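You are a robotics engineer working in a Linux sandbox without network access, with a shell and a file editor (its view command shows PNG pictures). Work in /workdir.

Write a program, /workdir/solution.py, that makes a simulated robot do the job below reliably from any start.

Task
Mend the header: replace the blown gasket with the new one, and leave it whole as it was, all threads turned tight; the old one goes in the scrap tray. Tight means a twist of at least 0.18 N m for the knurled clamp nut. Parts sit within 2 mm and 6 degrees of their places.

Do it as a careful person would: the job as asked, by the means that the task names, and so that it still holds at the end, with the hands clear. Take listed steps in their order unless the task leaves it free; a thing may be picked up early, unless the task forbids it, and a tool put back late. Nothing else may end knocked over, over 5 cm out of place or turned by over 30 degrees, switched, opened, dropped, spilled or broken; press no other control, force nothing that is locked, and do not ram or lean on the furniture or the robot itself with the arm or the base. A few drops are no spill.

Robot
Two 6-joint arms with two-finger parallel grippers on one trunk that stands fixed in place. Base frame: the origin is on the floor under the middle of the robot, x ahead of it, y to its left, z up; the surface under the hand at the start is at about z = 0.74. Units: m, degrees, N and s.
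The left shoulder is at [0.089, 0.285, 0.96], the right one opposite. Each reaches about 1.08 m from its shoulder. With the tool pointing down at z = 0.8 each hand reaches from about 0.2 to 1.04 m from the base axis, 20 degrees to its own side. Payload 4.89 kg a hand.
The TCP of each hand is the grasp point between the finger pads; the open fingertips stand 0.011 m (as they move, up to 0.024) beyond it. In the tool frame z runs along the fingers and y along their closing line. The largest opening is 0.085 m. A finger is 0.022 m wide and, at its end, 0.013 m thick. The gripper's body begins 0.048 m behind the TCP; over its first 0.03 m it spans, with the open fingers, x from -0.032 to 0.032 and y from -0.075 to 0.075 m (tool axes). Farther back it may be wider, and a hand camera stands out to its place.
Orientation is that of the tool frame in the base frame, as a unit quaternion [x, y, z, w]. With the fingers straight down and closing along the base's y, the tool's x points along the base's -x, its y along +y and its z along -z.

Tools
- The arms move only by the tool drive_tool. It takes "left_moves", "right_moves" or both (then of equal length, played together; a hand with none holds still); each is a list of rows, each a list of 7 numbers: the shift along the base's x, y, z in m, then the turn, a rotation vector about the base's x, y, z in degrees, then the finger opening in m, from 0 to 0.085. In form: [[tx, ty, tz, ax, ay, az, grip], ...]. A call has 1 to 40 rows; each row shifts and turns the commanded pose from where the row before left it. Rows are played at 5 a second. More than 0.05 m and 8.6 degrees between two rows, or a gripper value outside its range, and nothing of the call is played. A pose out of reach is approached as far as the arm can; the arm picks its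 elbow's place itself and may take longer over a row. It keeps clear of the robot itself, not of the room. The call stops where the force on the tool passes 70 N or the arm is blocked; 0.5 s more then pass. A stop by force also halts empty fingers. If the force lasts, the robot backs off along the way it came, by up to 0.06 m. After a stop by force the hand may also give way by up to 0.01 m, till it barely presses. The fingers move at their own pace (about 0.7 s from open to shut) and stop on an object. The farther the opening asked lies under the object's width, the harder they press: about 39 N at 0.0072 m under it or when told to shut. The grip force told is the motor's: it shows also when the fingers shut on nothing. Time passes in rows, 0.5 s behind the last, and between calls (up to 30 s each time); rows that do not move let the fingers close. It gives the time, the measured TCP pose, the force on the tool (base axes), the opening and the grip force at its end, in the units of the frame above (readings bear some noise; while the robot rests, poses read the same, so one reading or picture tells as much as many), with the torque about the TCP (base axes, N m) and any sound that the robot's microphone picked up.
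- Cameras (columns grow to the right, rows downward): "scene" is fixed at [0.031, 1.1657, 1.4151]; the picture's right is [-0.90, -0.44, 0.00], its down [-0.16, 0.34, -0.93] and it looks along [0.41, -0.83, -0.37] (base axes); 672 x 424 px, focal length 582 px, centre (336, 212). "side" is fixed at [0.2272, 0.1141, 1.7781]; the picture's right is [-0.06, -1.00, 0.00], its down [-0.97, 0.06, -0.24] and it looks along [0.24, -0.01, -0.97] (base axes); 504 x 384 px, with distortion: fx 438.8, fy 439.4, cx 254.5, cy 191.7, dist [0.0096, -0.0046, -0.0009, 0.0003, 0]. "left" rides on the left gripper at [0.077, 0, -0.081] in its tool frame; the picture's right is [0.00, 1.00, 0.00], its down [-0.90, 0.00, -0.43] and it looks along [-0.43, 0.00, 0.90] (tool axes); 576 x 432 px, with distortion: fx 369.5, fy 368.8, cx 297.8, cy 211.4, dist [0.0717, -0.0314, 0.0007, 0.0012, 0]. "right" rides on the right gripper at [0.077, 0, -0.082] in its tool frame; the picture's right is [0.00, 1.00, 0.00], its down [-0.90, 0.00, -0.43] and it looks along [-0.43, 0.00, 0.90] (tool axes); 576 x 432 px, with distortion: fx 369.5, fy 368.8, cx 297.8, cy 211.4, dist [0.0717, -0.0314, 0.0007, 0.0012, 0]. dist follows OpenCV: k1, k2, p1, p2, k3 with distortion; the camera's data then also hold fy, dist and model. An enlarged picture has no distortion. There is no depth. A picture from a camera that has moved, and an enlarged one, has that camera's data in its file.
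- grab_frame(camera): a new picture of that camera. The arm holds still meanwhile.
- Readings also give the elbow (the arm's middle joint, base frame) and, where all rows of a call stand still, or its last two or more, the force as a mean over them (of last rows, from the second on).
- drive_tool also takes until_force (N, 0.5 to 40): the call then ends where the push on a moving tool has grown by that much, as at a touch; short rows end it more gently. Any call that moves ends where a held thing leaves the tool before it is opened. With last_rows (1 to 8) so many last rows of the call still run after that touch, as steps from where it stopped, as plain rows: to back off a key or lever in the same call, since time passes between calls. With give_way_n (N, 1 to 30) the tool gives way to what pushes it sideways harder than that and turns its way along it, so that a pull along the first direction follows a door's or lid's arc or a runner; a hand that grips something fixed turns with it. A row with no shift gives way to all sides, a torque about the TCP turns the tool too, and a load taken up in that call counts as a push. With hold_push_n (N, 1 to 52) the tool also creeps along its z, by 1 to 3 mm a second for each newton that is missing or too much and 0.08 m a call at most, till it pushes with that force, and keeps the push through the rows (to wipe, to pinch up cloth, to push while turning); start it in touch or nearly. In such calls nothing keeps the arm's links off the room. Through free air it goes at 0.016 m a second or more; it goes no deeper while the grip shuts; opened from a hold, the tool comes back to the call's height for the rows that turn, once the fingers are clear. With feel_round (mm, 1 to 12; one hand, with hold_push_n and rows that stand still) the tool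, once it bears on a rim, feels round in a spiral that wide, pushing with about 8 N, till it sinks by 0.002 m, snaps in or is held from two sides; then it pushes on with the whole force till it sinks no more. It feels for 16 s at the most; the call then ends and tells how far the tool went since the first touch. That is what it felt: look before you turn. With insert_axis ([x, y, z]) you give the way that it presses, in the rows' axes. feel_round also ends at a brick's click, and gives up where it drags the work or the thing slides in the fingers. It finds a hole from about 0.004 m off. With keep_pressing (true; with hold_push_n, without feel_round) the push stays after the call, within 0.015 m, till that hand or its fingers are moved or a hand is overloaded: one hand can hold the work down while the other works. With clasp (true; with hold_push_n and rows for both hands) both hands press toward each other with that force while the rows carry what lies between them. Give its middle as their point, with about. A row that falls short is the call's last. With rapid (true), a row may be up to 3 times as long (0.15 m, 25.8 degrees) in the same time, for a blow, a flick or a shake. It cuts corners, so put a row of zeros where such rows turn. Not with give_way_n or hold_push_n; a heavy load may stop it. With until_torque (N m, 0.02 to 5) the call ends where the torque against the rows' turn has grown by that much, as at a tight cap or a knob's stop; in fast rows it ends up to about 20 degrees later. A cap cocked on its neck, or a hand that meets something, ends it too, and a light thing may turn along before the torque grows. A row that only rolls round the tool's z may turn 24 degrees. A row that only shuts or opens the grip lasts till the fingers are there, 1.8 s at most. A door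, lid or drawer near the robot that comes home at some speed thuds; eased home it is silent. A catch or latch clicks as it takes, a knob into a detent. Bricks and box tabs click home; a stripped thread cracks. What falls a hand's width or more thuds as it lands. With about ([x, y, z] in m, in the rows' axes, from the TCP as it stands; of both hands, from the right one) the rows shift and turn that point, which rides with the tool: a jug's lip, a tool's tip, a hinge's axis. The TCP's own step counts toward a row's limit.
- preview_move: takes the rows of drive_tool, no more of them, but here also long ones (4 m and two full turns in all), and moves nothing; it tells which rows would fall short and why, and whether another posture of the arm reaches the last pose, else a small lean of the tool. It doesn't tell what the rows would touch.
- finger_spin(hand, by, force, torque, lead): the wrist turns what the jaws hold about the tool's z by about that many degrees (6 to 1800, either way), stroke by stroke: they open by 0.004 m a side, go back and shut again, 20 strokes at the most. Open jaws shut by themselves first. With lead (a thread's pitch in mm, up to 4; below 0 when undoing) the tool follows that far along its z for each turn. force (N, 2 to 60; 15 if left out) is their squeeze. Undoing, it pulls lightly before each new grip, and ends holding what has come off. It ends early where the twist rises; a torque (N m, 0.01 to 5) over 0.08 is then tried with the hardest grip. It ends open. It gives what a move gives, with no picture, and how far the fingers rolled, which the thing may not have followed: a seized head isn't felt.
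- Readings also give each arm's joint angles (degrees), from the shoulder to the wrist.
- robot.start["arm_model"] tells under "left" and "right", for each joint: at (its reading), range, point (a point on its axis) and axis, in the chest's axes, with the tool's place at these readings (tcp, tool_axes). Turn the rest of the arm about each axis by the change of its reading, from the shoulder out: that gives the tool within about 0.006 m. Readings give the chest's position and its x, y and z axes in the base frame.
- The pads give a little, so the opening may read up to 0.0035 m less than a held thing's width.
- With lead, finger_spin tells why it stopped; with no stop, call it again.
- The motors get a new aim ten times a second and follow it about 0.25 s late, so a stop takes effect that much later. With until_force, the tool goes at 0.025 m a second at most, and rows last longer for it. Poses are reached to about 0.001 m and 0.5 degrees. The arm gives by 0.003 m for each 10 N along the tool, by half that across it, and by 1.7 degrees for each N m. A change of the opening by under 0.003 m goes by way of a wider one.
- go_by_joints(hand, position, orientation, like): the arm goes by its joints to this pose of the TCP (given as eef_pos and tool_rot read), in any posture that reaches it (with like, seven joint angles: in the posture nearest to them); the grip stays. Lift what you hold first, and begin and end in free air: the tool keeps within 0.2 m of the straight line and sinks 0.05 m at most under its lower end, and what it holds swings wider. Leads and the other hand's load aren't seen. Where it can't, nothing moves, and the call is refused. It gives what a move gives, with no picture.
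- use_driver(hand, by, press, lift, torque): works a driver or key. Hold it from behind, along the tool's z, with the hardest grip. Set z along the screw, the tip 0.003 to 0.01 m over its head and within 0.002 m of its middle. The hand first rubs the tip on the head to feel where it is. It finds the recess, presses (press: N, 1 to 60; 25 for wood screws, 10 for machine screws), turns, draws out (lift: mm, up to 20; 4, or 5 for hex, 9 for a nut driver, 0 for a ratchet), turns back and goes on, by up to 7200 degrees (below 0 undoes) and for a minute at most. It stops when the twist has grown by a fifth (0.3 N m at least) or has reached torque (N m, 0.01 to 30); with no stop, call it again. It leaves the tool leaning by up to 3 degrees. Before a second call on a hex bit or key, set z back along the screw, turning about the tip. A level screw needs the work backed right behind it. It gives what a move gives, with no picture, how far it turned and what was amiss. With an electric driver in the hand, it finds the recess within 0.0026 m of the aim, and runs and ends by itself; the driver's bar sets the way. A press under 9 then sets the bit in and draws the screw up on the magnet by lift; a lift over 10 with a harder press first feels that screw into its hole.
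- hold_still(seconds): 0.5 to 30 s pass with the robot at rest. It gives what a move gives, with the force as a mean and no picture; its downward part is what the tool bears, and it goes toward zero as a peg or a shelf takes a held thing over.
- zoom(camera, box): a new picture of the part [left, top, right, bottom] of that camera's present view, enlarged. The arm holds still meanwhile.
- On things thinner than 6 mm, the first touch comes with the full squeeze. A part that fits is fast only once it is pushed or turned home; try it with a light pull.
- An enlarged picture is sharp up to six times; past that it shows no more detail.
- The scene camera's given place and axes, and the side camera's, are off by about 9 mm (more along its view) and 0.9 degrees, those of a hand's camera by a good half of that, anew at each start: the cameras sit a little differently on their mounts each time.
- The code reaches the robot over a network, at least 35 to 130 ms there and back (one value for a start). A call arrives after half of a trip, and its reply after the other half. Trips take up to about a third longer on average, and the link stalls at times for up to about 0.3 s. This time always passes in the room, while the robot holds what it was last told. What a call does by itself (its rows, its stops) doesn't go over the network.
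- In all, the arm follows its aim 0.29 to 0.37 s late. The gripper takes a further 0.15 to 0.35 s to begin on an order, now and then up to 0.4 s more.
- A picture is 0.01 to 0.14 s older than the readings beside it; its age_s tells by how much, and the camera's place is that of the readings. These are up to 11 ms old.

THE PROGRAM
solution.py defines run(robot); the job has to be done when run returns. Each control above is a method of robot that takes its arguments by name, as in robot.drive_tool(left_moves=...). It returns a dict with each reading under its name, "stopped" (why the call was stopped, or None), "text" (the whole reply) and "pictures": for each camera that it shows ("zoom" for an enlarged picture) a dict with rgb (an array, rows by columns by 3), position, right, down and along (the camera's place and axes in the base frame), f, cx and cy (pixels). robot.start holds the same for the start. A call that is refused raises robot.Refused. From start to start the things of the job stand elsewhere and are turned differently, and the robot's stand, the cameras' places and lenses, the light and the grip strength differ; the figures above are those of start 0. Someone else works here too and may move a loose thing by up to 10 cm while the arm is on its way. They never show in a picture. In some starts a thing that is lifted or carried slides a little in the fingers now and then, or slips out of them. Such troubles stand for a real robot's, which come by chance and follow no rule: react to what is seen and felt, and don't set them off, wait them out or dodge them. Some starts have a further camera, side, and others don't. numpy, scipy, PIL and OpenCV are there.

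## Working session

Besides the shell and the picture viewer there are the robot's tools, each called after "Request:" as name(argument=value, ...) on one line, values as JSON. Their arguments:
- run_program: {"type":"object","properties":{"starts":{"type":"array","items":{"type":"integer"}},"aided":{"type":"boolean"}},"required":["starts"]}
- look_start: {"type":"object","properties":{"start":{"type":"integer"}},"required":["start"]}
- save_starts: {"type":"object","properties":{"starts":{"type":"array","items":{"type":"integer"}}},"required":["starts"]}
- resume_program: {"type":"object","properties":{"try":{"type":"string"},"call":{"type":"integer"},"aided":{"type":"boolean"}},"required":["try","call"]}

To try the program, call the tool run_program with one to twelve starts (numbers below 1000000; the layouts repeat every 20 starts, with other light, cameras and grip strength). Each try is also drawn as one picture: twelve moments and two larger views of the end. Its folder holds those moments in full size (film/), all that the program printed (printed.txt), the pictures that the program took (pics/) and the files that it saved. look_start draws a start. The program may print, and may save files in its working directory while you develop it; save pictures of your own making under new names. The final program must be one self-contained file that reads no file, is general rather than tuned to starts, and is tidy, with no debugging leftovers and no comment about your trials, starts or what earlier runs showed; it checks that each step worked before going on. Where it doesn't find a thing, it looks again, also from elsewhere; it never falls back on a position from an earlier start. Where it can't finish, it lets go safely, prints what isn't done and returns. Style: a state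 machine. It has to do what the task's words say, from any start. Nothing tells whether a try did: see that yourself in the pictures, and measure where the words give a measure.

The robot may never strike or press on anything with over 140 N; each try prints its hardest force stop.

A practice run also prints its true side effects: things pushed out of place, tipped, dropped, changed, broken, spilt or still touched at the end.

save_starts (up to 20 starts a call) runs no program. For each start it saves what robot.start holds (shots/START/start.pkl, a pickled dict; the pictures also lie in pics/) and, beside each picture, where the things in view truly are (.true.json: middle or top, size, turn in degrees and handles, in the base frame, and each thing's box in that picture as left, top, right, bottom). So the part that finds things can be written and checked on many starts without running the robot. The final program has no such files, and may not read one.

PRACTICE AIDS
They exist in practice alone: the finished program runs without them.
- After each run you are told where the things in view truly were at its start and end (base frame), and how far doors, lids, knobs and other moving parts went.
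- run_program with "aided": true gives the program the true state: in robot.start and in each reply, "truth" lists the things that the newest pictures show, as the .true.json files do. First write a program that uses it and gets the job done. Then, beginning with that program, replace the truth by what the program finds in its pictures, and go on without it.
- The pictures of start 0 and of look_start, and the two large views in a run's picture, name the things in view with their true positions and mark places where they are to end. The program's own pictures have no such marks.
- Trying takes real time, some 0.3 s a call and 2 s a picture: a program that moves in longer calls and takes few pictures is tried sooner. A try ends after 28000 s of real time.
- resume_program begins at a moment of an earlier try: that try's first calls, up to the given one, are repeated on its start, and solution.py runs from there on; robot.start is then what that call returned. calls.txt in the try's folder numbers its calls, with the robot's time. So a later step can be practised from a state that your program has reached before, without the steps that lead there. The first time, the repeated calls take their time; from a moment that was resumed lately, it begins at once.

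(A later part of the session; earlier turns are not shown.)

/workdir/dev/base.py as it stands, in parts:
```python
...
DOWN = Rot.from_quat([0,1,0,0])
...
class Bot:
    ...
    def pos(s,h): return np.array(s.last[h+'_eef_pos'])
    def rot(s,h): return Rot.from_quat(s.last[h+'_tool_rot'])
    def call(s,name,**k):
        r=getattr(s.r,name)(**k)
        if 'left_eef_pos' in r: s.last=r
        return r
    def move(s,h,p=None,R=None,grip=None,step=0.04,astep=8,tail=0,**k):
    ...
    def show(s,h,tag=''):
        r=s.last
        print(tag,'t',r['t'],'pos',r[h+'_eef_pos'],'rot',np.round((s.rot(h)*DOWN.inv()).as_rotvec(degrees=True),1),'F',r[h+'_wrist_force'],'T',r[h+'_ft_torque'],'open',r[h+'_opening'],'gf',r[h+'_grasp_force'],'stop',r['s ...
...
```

Request:
run_program(starts=[0], aided=true)

```text
start 0: the program ran to its end; ended at 13 s after 17 calls; force stops 0; side effects: none; picture: runs/002_start0/film.png
truly, at the start (base frame, m): new gasket middle [0.512, -0.073, 0.759], turned -107.0 degrees; header casting middle [0.556, 0.125, 0.788], turned -90.0 degrees; clamp yoke middle [0.527, 0.125, 0.798], turned -90.0 degrees; knurled clamp nut middle [0.527, 0.16, 0.823], turned -90.0 degrees; knurled clamp nut middle [0.527, 0.09, 0.823], turned -90.0 degrees; blown gasket middle [0.527, 0.125, 0.771], turned -90.0 degrees; scrap tray top [0.395, -0.066, 0.744], turned -93.0 degrees; whistle lever middle [0.433, -0.259, 0.764], turned -90.0 degrees; gasket rest middle [0.512, -0.073, 0.749], turned -107.0 degrees; valve spring middle [0.363, -0.21, 0.759], turned -90.0 degrees; steel ball middle [0.363, -0.26, 0.761], turned -90.0 degrees; scrap tray middle [0.395, -0.066, 0.751], turned -93.0 degrees; valve plunger middle [0.363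, -0.315, 0.763], turned -90.0 degrees; acorn nut middle [0.439, -0.363, 0.763], turned -90.0 degrees; whistle leaflet middle [0.731, -0.385, 0.873], turned -90.0 degrees; wet header leaflet middle [0.731, 0.055, 0.873], turned -90.0 degrees
truly, at the end (base frame, m): new gasket middle [0.512, -0.073, 0.759], turned -107.0 degrees; header casting middle [0.556, 0.125, 0.788], turned -90.0 degrees; clamp yoke middle [0.527, 0.125, 0.798], turned -90.0 degrees; knurled clamp nut middle [0.527, 0.16, 0.823], turned -90.0 degrees; knurled clamp nut middle [0.527, 0.09, 0.823], turned -90.0 degrees; blown gasket middle [0.527, 0.125, 0.771], turned -90.0 degrees; scrap tray top [0.395, -0.066, 0.744], turned -93.0 degrees; gasket rest middle [0.512, -0.073, 0.749], turned -107.0 degrees; scrap tray middle [0.395, -0.066, 0.751], turned -93.0 degrees; wet header leaflet middle [0.731, 0.055, 0.873], turned -90.0 degrees; valve spring middle [0.363, -0.21, 0.759], turned -90.0 degrees; whistle lever middle [0.433, -0.259, 0.764], turned -90.0 degrees; steel ball middle [0.363, -0.26, 0.761], turned -90.0 degrees; valve plunger middle [0.363, -0.315, 0.763], turned -90.0 degrees; acorn nut middle [0.439, -0.363, 0.763], turned -90.0 degrees
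ze': [0.14, 0.1, 0.022], 'yaw': -93.0, 'tilt': 0, 'foot_top_z': [0.74, 0.762]}, {'name': 'valve plunger', 'centre': [0.363, -0.315, 0.763], 'size': [0.014, 0.014, 0.027], 'yaw': -90.0, 'tilt': 0, 'foot_top_z': [0.75, 0.777]}, {'name': 'acorn nut', 'centre': [0.439, -0.363, 0.763], 'size': [0.025, 0.025, 0.026], 'yaw': -90.0, 'tilt': 0, 'foot_top_z': [0.75, 0.776]}, {'name': 'whistle leaflet', 'centre': [0.731, -0.385, 0.873], 'size': [0.42, 0.193, 0.265], 'yaw': -90.0, 'tilt': 0, 'foot_top_z': [0.74, 1.005]}, {'name': 'wet header leaflet', 'centre': [0.731, 0.055, 0.873], 'size': [0.42, 0.193, 0.265], 'yaw': -90.0, 'tilt': 0, 'foot_top_z': [0.74, 1.005]}]
t: 3.9
left_eef_pos: [0.6915, 0.4184, 1.0692]
left_tool_rot: [0.0, 1.0, 0.0, 0.0]
left_wrist_force: [0.5, -0.5, -0.2]
left_ft_torque: [-0.03, 0.02, 0.0]
left_opening: 0.0853
left_grasp_force: 0.0
left_joint angles: [-12.1, 17.6, 0.0, 80.3, 97.9, 90.0, -12.1]
left_elbow: [0.1862, 0.4392, 1.3641]
right_eef_pos: [0.529, 0.1259, 0.982]
right_tool_rot: [0.0, 1.0, 0.0, 0.0]
right_wrist_force: [-0.2, -0.3, -0.3]
right_ft_torque: [-0.03, 0.02, 0.0]
right_opening: 0.0852
right_grasp_force: 0.1
right_joint angles: [38.6, 32.2, 0.0, 71.9, 104.1, 90.0, 38.6]
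right_elbow: [0.2311, -0.2734, 1.3196]
right joints allow a turn about the tool's z of: [130.0, -210.0]
chest position: [0.0, -0.0, 0.9602]
chest axes: [[1.0, 0.0, 0.0], [0.0, 1.0, 0.0], [0.0, 0.0, 1.0]]
dict_keys(['stopped', 'text', 't', 'left_eef_pos', 'left_tool_rot', 'left_wrist_force', 'left_ft_torque', 'left_opening', 'left_grasp_force', 'left_joint angles', 'left_elbow', 'right_eef_pos', 'right_tool_rot', 'right_wrist_force', 'right_ft_torque', 'right_opening', 'right_grasp_force', 'right_joint angles', 'right_elbow', "right joints allow a turn about the tool's z of", 'chest position', 'chest axes', 'truth', 'pictures']) dict_keys([])
 t 6.2 pos [0.5265, 0.1245, 0.8786] rot [0. 0. 0.] F [-0.4, 0.7, 0.2] T [0.04, -0.02, 0.01] open 0.0852 gf 0.1 stop None
 t 7.4 pos [0.4705, 0.1253, 0.8805] rot [ 0.  -0.1  0. ] F [-0.9, 0.3, -0.6] T [0.02, -0.02, 0.01] open 0.0852 gf 0.1 stop None
 t 9.0 pos [0.4488, 0.1245, 0.8588] rot [  0.1 -29.8   0.1] F [0.6, 0.1, 0.2] T [-0.05, -0.04, 0.04] open 0.0852 gf 0.1 stop None
 t 10.6 pos [0.4196, 0.1251, 0.9016] rot [-0.1 -0.2 -0.3] F [0.6, -0.2, -0.6] T [-0.01, 0.0, -0.01] open 0.0852 gf 0.1 stop None
 t 13.1 pos [0.5002, 0.0596, 0.8987] rot [ 0.1  0.1 70.5] F [0.2, 0.4, 1.5] T [0.01, 0.02, 0.0] open 0.0852 gf 0.1 stop None
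```

```bash
cd /workdir; ls runs/002_start0 runs/002_start0/*/; cat runs/002_start0/calls.txt; head -c 600 runs/002_start0/printed.txt
```

```text
runs/002_start0:
calls.txt
film
film.png
hdr_scene.pkl
hdr_scene.png
leaf.pkl
leaf.png
leaf1.pkl
leaf1.png
leaf2.pkl
leaf2.png
leaf3.pkl
leaf3.png
leaf4.pkl
leaf4.png
pics
printed.txt
solution.py
top1.pkl
top1.png
top2.pkl
top2.png
top3.pkl
top3.png
top4.pkl
top4.png
top5.pkl
top5.png

runs/002_start0/film/:
00_0s.png
01_0s.png
02_6s.png
03_6s.png
04_6s.png
05_6s.png
06_13s.png
07_13s.png
08_13s.png
09_13s.png
10_13s.png
11_13s.png

runs/002_start0/pics/:
000_left.json
000_left.png
000_right.json
000_right.png
000_scene.json
000_scene.png
000_side.json
000_side.png
001_zoom.json
001_zoom.png
002_zoom.json
002_zoom.png
003_zoom.json
003_zoom.png
004_zoom.json
004_zoom.png
005_zoom.json
005_zoom.png
006_zoom.json
006_zoom.png
008_right.json
008_right.png
011_right.json
011_right.png
013_right.json
013_right.png
015_right.json
015_right.png
019_right.json
019_right.png
1 0.1 s zoom
2 0.2 s zoom
3 0.3 s zoom
4 0.5 s zoom
5 0.6 s zoom
6 0.7 s zoom
7 3.9 s drive_tool
8 3.9 s grab_frame
9 6.2 s drive_tool
10 6.2 s grab_frame
11 7.4 s drive_tool
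12 7.5 s grab_frame
13 9.0 s drive_tool
14 9.1 s grab_frame
15 10.6 s drive_tool
16 13.1 s drive_tool
17 13.2 s grab_frame
['Refused', 'start']
[{'name': 'new gasket', 'centre': [0.512, -0.073, 0.759], 'size': [0.096, 0.044, 0.002], 'yaw': -107.0, 'tilt': 0, 'foot_top_z': [0.758, 0.76]}, {'name': 'header casting', 'centre': [0.556, 0.125, 0.788], 'size': [0.092, 0.098, 0.033], 'yaw': -90.0, 'tilt': 0, 'foot_top_z': [0.772, 0.805]}, {'name': 'clamp yoke', 'centre': [0.527, 0.125, 0.798], 'size': [0.092, 0.024, 0.034], 'yaw': -90.0, 'tilt': 0, 'foot_top_z': [0.781, 0.815]}, {'name': 'knurled clamp nut', 'centre': [0.527, 0.16, 0.823], 'size': [0.026, 0.026, 0.016], 'yaw': -90.0, 'tilt': 0, 'foot_top_z': [0.815, 0.83
```

View /workdir/runs/002_start0/leaf.png

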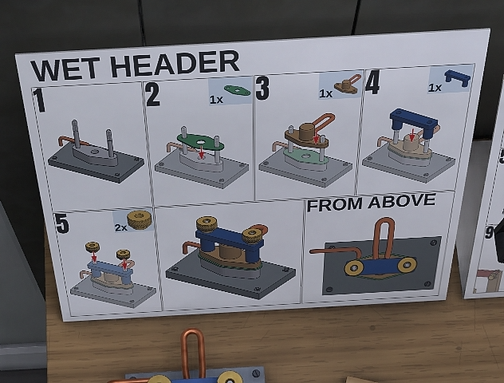

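View /workdir/runs/002_start0/leaf1.png

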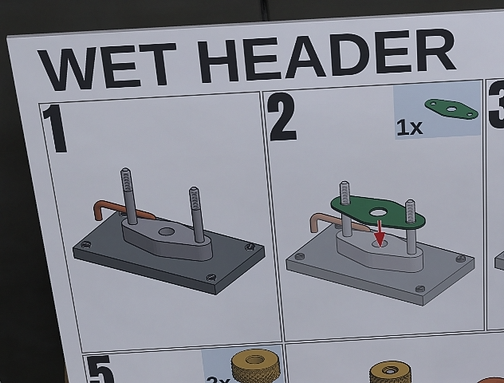

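View /workdir/runs/002_start0/leaf2.png

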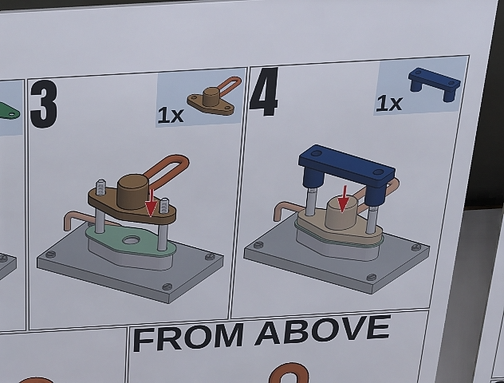

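View /workdir/runs/002_start0/hdr_scene.png

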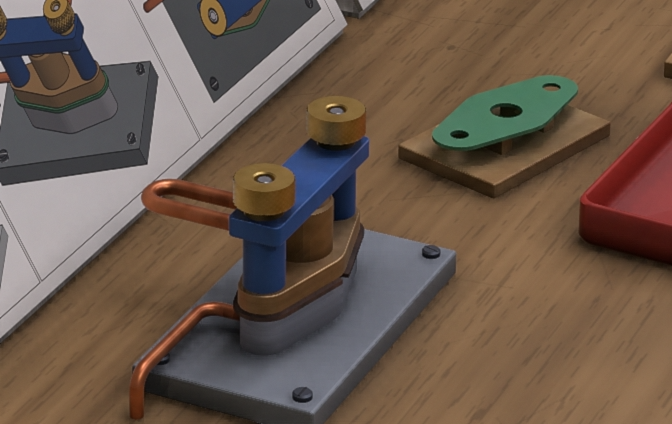

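View /workdir/runs/002_start0/top2.png

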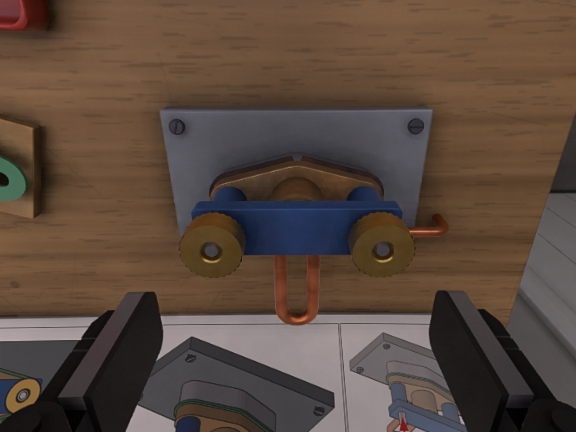

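View /workdir/runs/002_start0/top4.png

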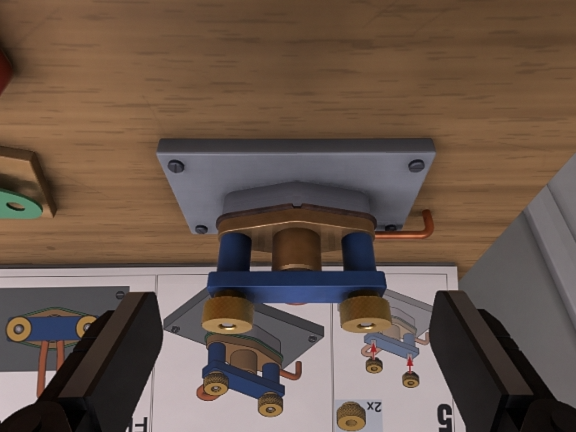

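View /workdir/runs/002_start0/top5.png

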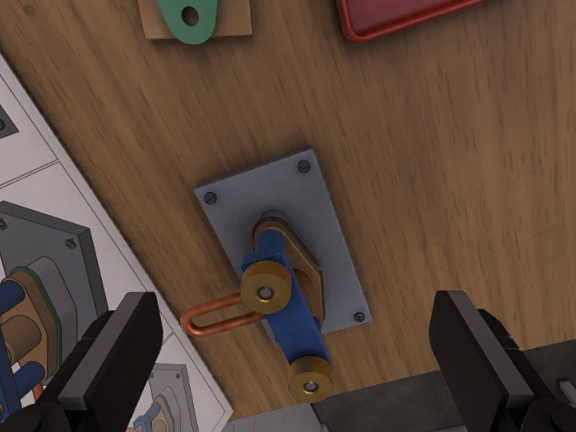

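```bash
cd /workdir; python3 -c "
import pickle,cv2,numpy as np
for cam in ['side','scene','right','left']:
    ims=[]
    for i in range(20):
        s=pickle.load(open(f'shots/{i}/start.pkl','rb'))
        im=s['pictures'][cam]['rgb'][:,:,::-1].copy()
        im=cv2.resize(im,(400,300),interpolation=cv2.INTER_AREA)
        cv2.putText(im,str(i),(5,20),0,0.7,(0,255,255),2)
        ims.append(im)
    cv2.imwrite(f'pics/all_{cam}.png',np.vstack([np.hstack(ims[j*5:j*5+5]) for j in range(4)]))
"
```

```text
(no output)
```

View /workdir/pics/all_side.png

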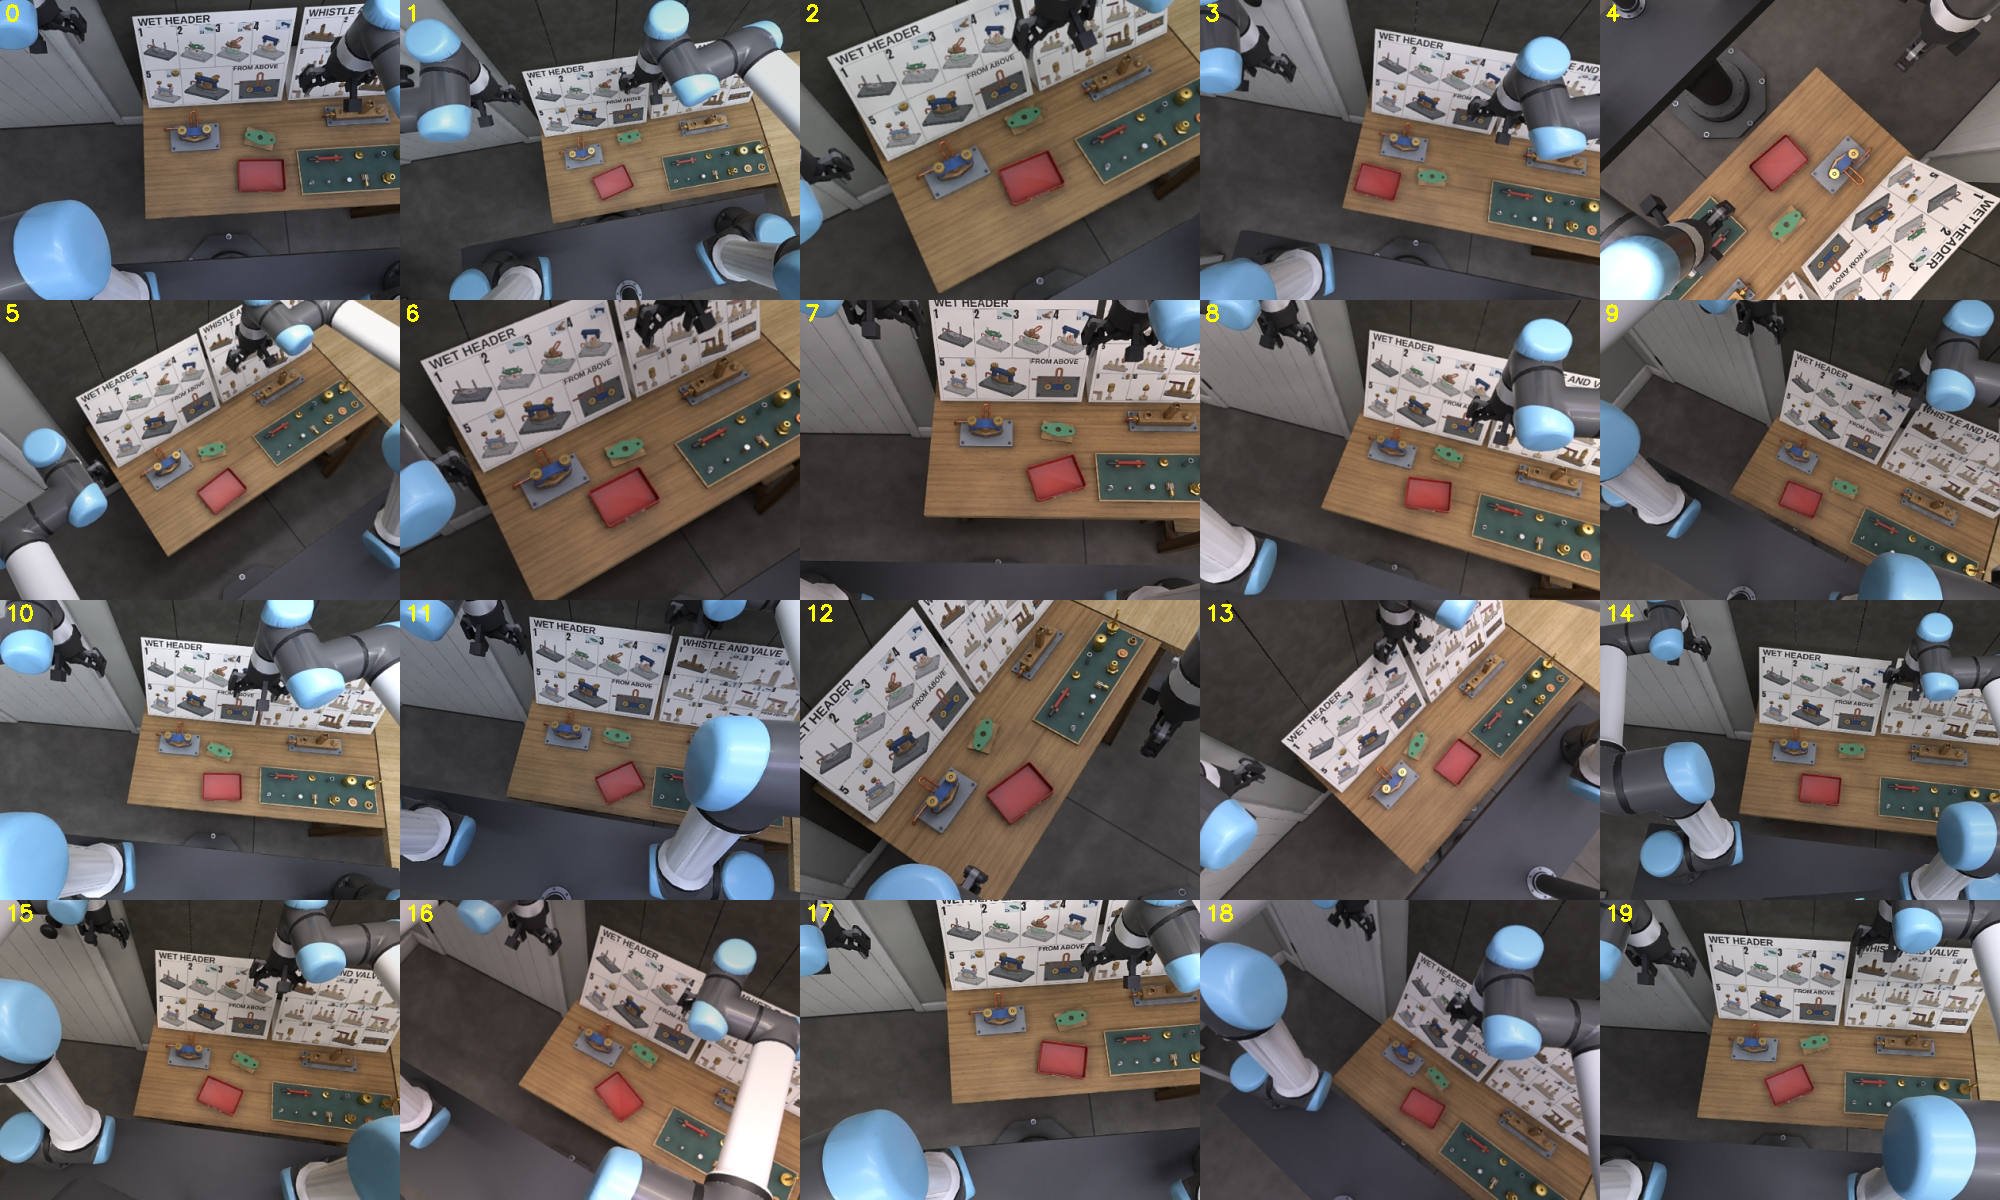

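View /workdir/pics/all_scene.png

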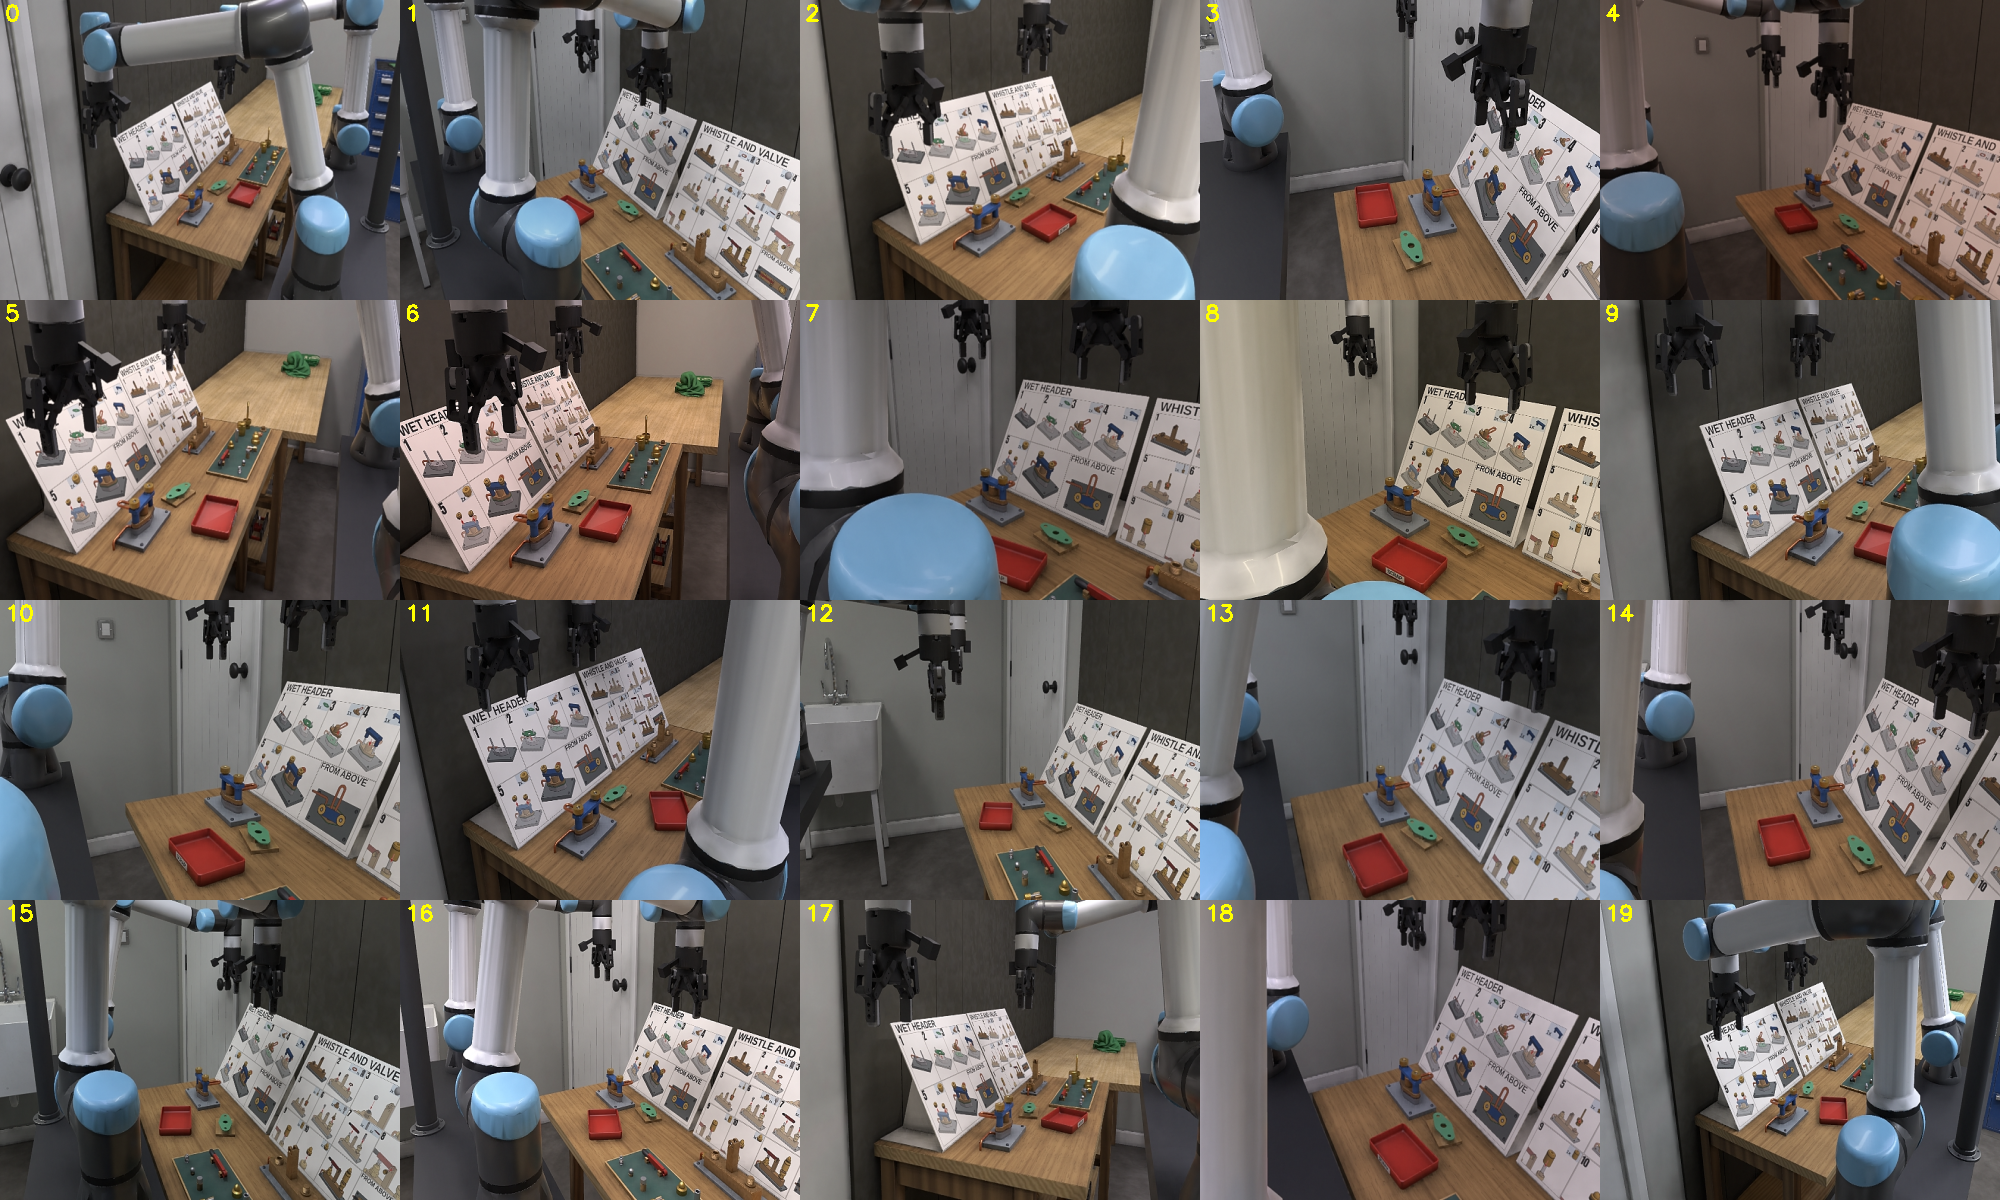

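View /workdir/pics/all_right.png

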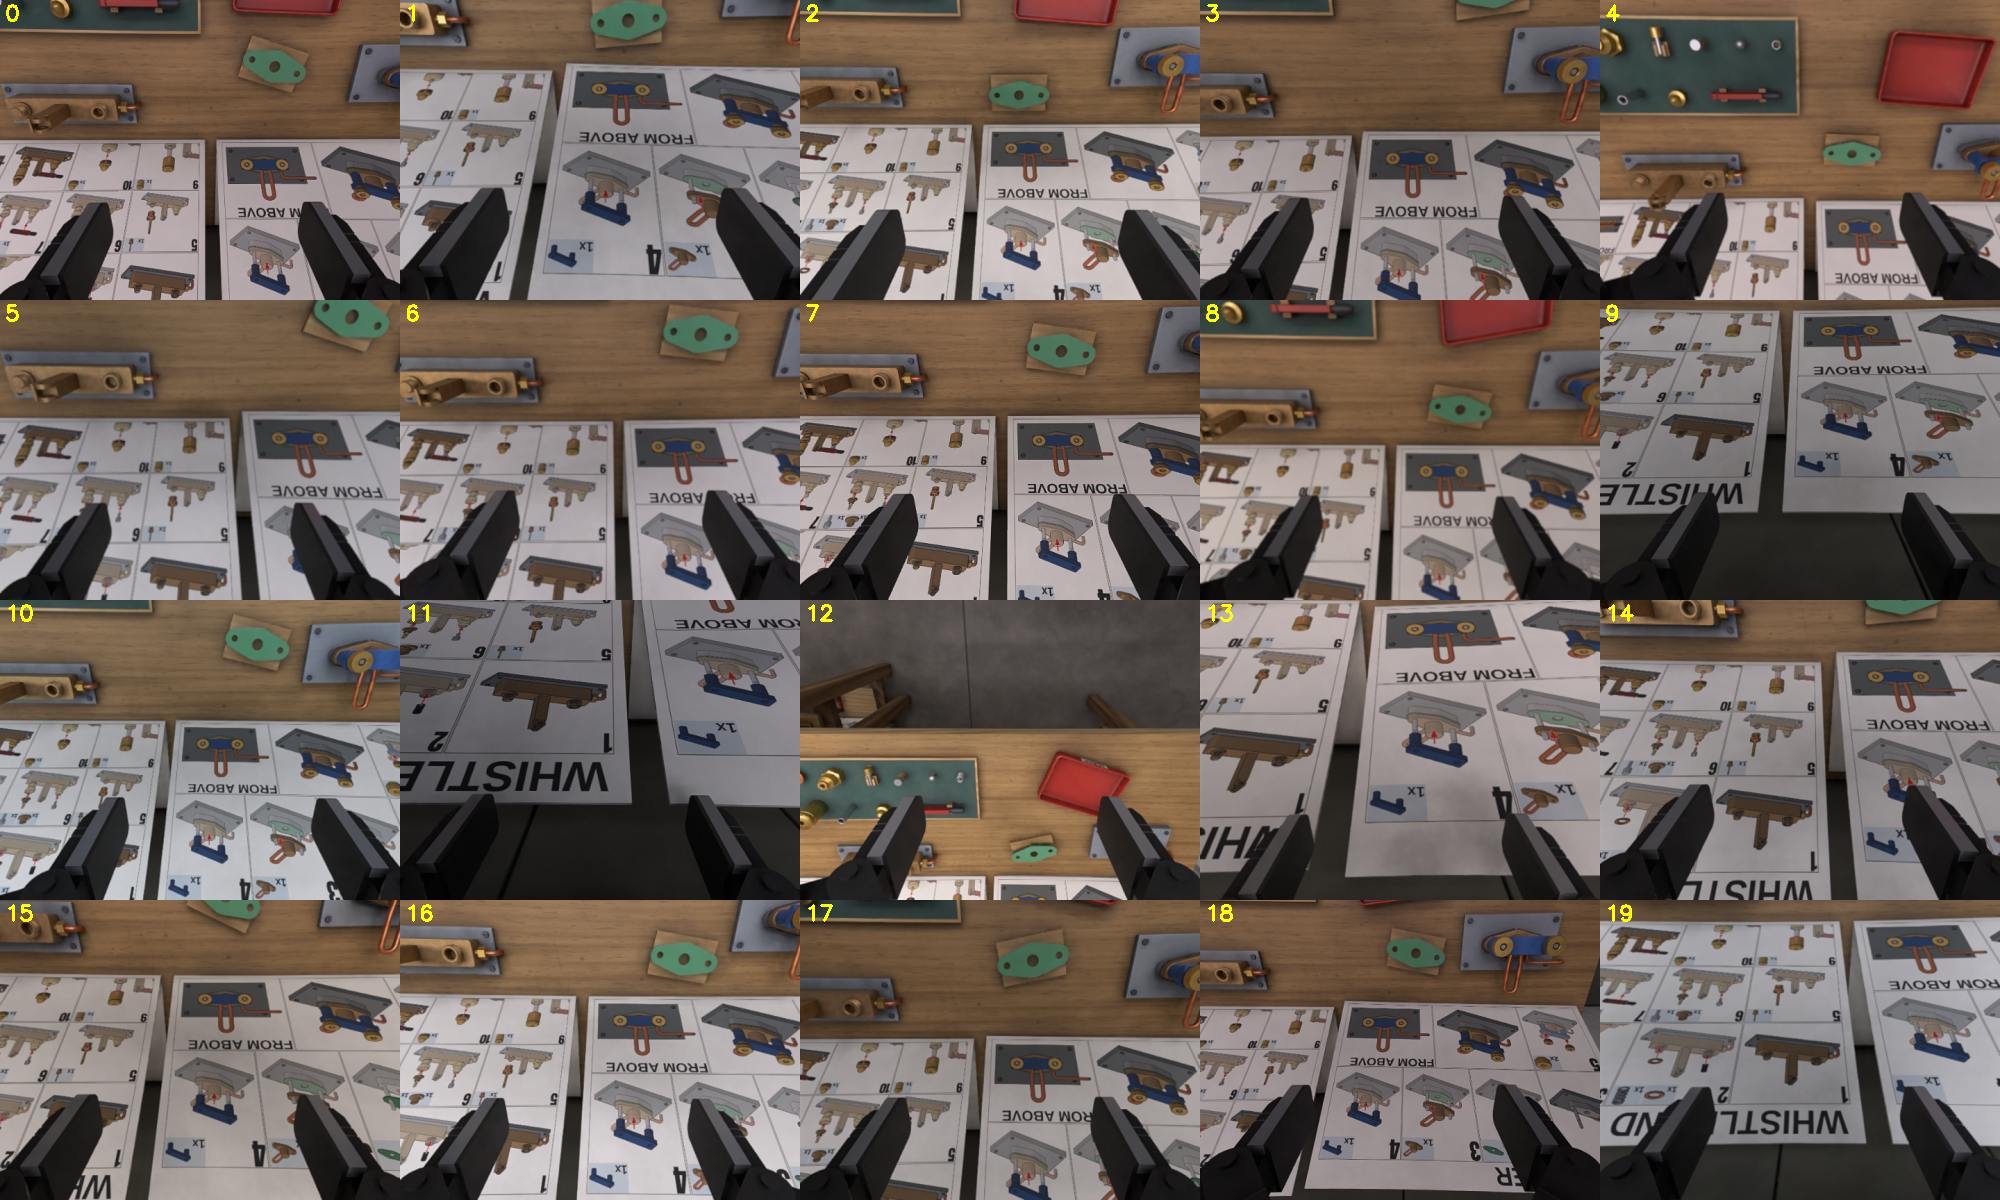

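```bash
cd /workdir; cat >> dev/base.py <<'EOF'
    def shot(s,h,name,box=None):
        r=s.r.grab_frame(camera=h) if box is None else s.r.zoom(camera=h,box=box)
        p=dict(r['pictures'][h if box is None else 'zoom'])
        if 'left_eef_pos' in r: s.last=r
        p['tcp']=s.pos(h); p['quat']=s.rot(h).as_quat(); p['truth']=r.get('truth'); p['opening']=s.last[h+'_opening']
        cv2.imwrite(name+'.png',p['rgb'][:,:,::-1]); pickle.dump(p,open(name+'.pkl','wb'))
        return r
    def fine(s,h,p,R,n=3):
        for i in range(n):
            s.move(h,p,R,tail=2)
            e=np.linalg.norm(s.pos(h)-p); a=np.degrees((R*s.rot(h).inv()).magnitude())
            if e<0.0002 and a<0.15: break
EOF
cat > dev/e2.py <<'EOF'
def run(robot):
    b=Bot(robot); h='right'
    H=np.array([0.527,0.125,0.80])
    b.move(h,[0.5,0.125,0.98])
    k=0
    for yaw,tilt,d in [(0,0,0.10),(0,0,0.16),(45,0,0.10),(90,0,0.10),(90,0,0.17),(-45,0,0.10),(-90,0,0.10),(-90,0,0.17),(0,-25,0.10),(0,15,0.12),(90,-25,0.10),(-90,-25,0.10)]:
        R=Rot.from_euler('z',yaw,degrees=True)*Rot.from_euler('y',tilt,degrees=True)*DOWN
        p=H-R.apply([0,0,d])
        b.move(h,p,R); b.show(h,'moved')
        for j in range(3):
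            b.call('hold_still',seconds=0.5); b.show(h,'  still')
        r=b.shot(h,f'v{k:02d}')
        if k==0: print(r['text'], r.keys())
        r=b.shot(h,f'z{k:02d}',[154,113,442,329])
        if k==0: print(r['text'], r.keys(), {a:v for a,v in r['pictures']['zoom'].items() if a!='rgb'})
        k+=1
    b.move(h,[0.527,0.09,0.89],DOWN,grip=0.04)
    b.fine(h,np.array([0.527,0.09,0.8415]),DOWN); b.show(h,'at nut')
    b.shot(h,'n0')
    for i in range(4):
        r=b.call('finger_spin',hand=h,by=-720,lead=-1.25); print(r['text'][:1500]); print([ (t['centre'],t['yaw']) for t in r['truth'] if 'nut' in t['name']])
        b.shot(h,f'n{i+1}')
        print([ (t['centre'],t['yaw']) for t in b.last['truth'] if 'nut' in t['name']])
        if i==0: break
EOF
cat dev/base.py dev/e2.py > solution.py
```

```text
(no output)
```

Request:
run_program(starts=[0], aided=true)

```text
start 0: the program ran to its end; ended at 135 s after 80 calls; force stops 0; side effects: none; picture: runs/003_start0/film.png
truly, at the start (base frame, m): new gasket middle [0.512, -0.073, 0.759], turned -107.0 degrees; header casting middle [0.556, 0.125, 0.788], turned -90.0 degrees; clamp yoke middle [0.527, 0.125, 0.798], turned -90.0 degrees; knurled clamp nut middle [0.527, 0.16, 0.823], turned -90.0 degrees; knurled clamp nut middle [0.527, 0.09, 0.823], turned -90.0 degrees; blown gasket middle [0.527, 0.125, 0.771], turned -90.0 degrees; scrap tray top [0.395, -0.066, 0.744], turned -93.0 degrees; whistle lever middle [0.433, -0.259, 0.764], turned -90.0 degrees; gasket rest middle [0.512, -0.073, 0.749], turned -107.0 degrees; valve spring middle [0.363, -0.21, 0.759], turned -90.0 degrees; steel ball middle [0.363, -0.26, 0.761], turned -90.0 degrees; scrap tray middle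 [0.395, -0.066, 0.751], turned -93.0 degrees; valve plunger middle [0.363, -0.315, 0.763], turned -90.0 degrees; acorn nut middle [0.439, -0.363, 0.763], turned -90.0 degrees; whistle leaflet middle [0.731, -0.385, 0.873], turned -90.0 degrees; wet header leaflet middle [0.731, 0.055, 0.873], turned -90.0 degrees
truly, at the end (base frame, m): new gasket middle [0.512, -0.073, 0.759], turned -107.0 degrees; header casting middle [0.556, 0.125, 0.788], turned -90.0 degrees; clamp yoke middle [0.527, 0.125, 0.798], turned -90.0 degrees; knurled clamp nut middle [0.527, 0.16, 0.823], turned -90.0 degrees; knurled clamp nut middle [0.527, 0.09, 0.825], turned -90.0 degrees; blown gasket middle [0.527, 0.125, 0.771], turned -90.0 degrees; scrap tray top [0.395, -0.066, 0.744], turned -93.0 degrees; gasket rest middle [0.512, -0.073, 0.749], turned -107.0 degrees; wet header leaflet middle [0.731, 0.055, 0.873], turned -90.0 degrees; scrap tray middle [0.395, -0.066, 0.751], turned -93.0 degrees; valve spring middle [0.363, -0.21, 0.759], turned -90.0 degrees; whistle lever middle [0.433, -0.259, 0.764], turned -90.0 degrees; steel ball middle [0.363, -0.26, 0.761], turned -90.0 degrees; valve plunger middle [0.363, -0.315, 0.763], turned -90.0 degrees
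T [-0.01, 0.03, -0.05] open 0.0852 gf 0.0 stop None
  still t 56.8 pos [0.5588, 0.1252, 0.9167] rot [ 0.1 15.3  0.1] F [-0.7, 0.5, 0.0] T [-0.01, -0.01, -0.06] open 0.0852 gf 0.1 stop None
  still t 57.9 pos [0.5588, 0.1252, 0.9167] rot [ 0.1 15.3  0.1] F [-0.2, -0.1, -0.1] T [0.04, -0.01, 0.0] open 0.0852 gf 0.1 stop None
moved t 61.4 pos [0.5279, 0.0814, 0.8899] rot [ 19.5 -19.9  88.3] F [0.4, 0.8, -0.5] T [0.0, 0.03, -0.03] open 0.0852 gf 0.0 stop None
  still t 62.5 pos [0.5279, 0.0813, 0.8897] rot [ 19.5 -19.7  88.2] F [0.3, 0.6, -0.6] T [-0.02, 0.03, 0.04] open 0.0852 gf 0.2 stop None
  still t 63.6 pos [0.5279, 0.0813, 0.8897] rot [ 19.5 -19.7  88.2] F [0.4, -0.4, 0.3] T [0.01, -0.01, 0.01] open 0.0852 gf 0.0 stop None
  still t 64.7 pos [0.5279, 0.0813, 0.8897] rot [ 19.5 -19.7  88.2] F [-0.1, 0.5, 0.0] T [-0.02, -0.02, -0.01] open 0.0852 gf 0.0 stop None
moved t 70.2 pos [0.5275, 0.1667, 0.8896] rot [-19.7 -20.  -88. ] F [-0.2, -0.1, -0.5] T [-0.01, -0.01, 0.01] open 0.0852 gf 0.1 stop None
  still t 71.3 pos [0.5275, 0.1666, 0.8895] rot [-19.8 -20.  -87.9] F [-0.6, 0.3, 0.8] T [-0.06, -0.02, -0.01] open 0.0852 gf 0.0 stop None
  still t 72.3 pos [0.5275, 0.1666, 0.8895] rot [-19.8 -20.  -87.9] F [0.2, 0.4, -0.1] T [0.02, 0.02, 0.01] open 0.0852 gf 0.1 stop None
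  still t 73.4 pos [0.5275, 0.1666, 0.8895] rot [-19.8 -20.  -87.9] F [-0.1, 0.2, 0.2] T [0.0, 0.0, -0.01] open 0.0852 gf 0.1 stop None
at nut t 80.8 pos [0.5269, 0.0896, 0.8413] rot [0.  0.1 0.1] F [-0.5, -0.1, 0.5] T [0.01, -0.02, 0.02] open 0.0399 gf 0.0 stop None
t: 134.5
left_eef_pos: [0.6913, 0.4184, 1.0692]
left_tool_rot: [0.0, 1.0, 0.0, 0.0]
left_wrist_force: [0.6, 0.3, 0.2]
left_mean force: [-0.12, -0.31, 0.04]
left_ft_torque: [0.04, 0.03, -0.01]
left_opening: 0.0853
left_grasp_force: 0.1
left_joint angles: [-12.1, 17.6, 0.0, 80.3, 97.9, 90.0, -12.1]
left_elbow: [0.1862, 0.4392, 1.3641]
right_eef_pos: [0.5269, 0.0897, 0.8449]
right_tool_rot: [1.0, -0.002, -0.002, -0.003]
right_wrist_force: [-0.3, 0.2, 0.2]
right_mean force: [0.12, -0.03, 0.0]
right_ft_torque: [0.01, -0.03, 0.02]
right_opening: 0.0387
right_grasp_force: 0.0
right_joint angles: [36.2, 36.2, 0.0, 87.3, 123.6, 89.6, -143.6]
right_elbow: [0.2595, -0.2652, 1.3034]
chest position: [0.0, -0.0, 0.9602]
chest axes: [[1.0, 0.0, 0.0], [0.0, 1.0, 0.0], [0.0, 0.0, 1.0]]
fingers rolled: -720.0
strokes: 5
[([0.527, 0.16, 0.823], -90.0), ([0.527, 0.09, 0.825], -90.0)]
[([0.527, 0.16, 0.823], -90.0), ([0.527, 0.09, 0.825], -90.0)]
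```

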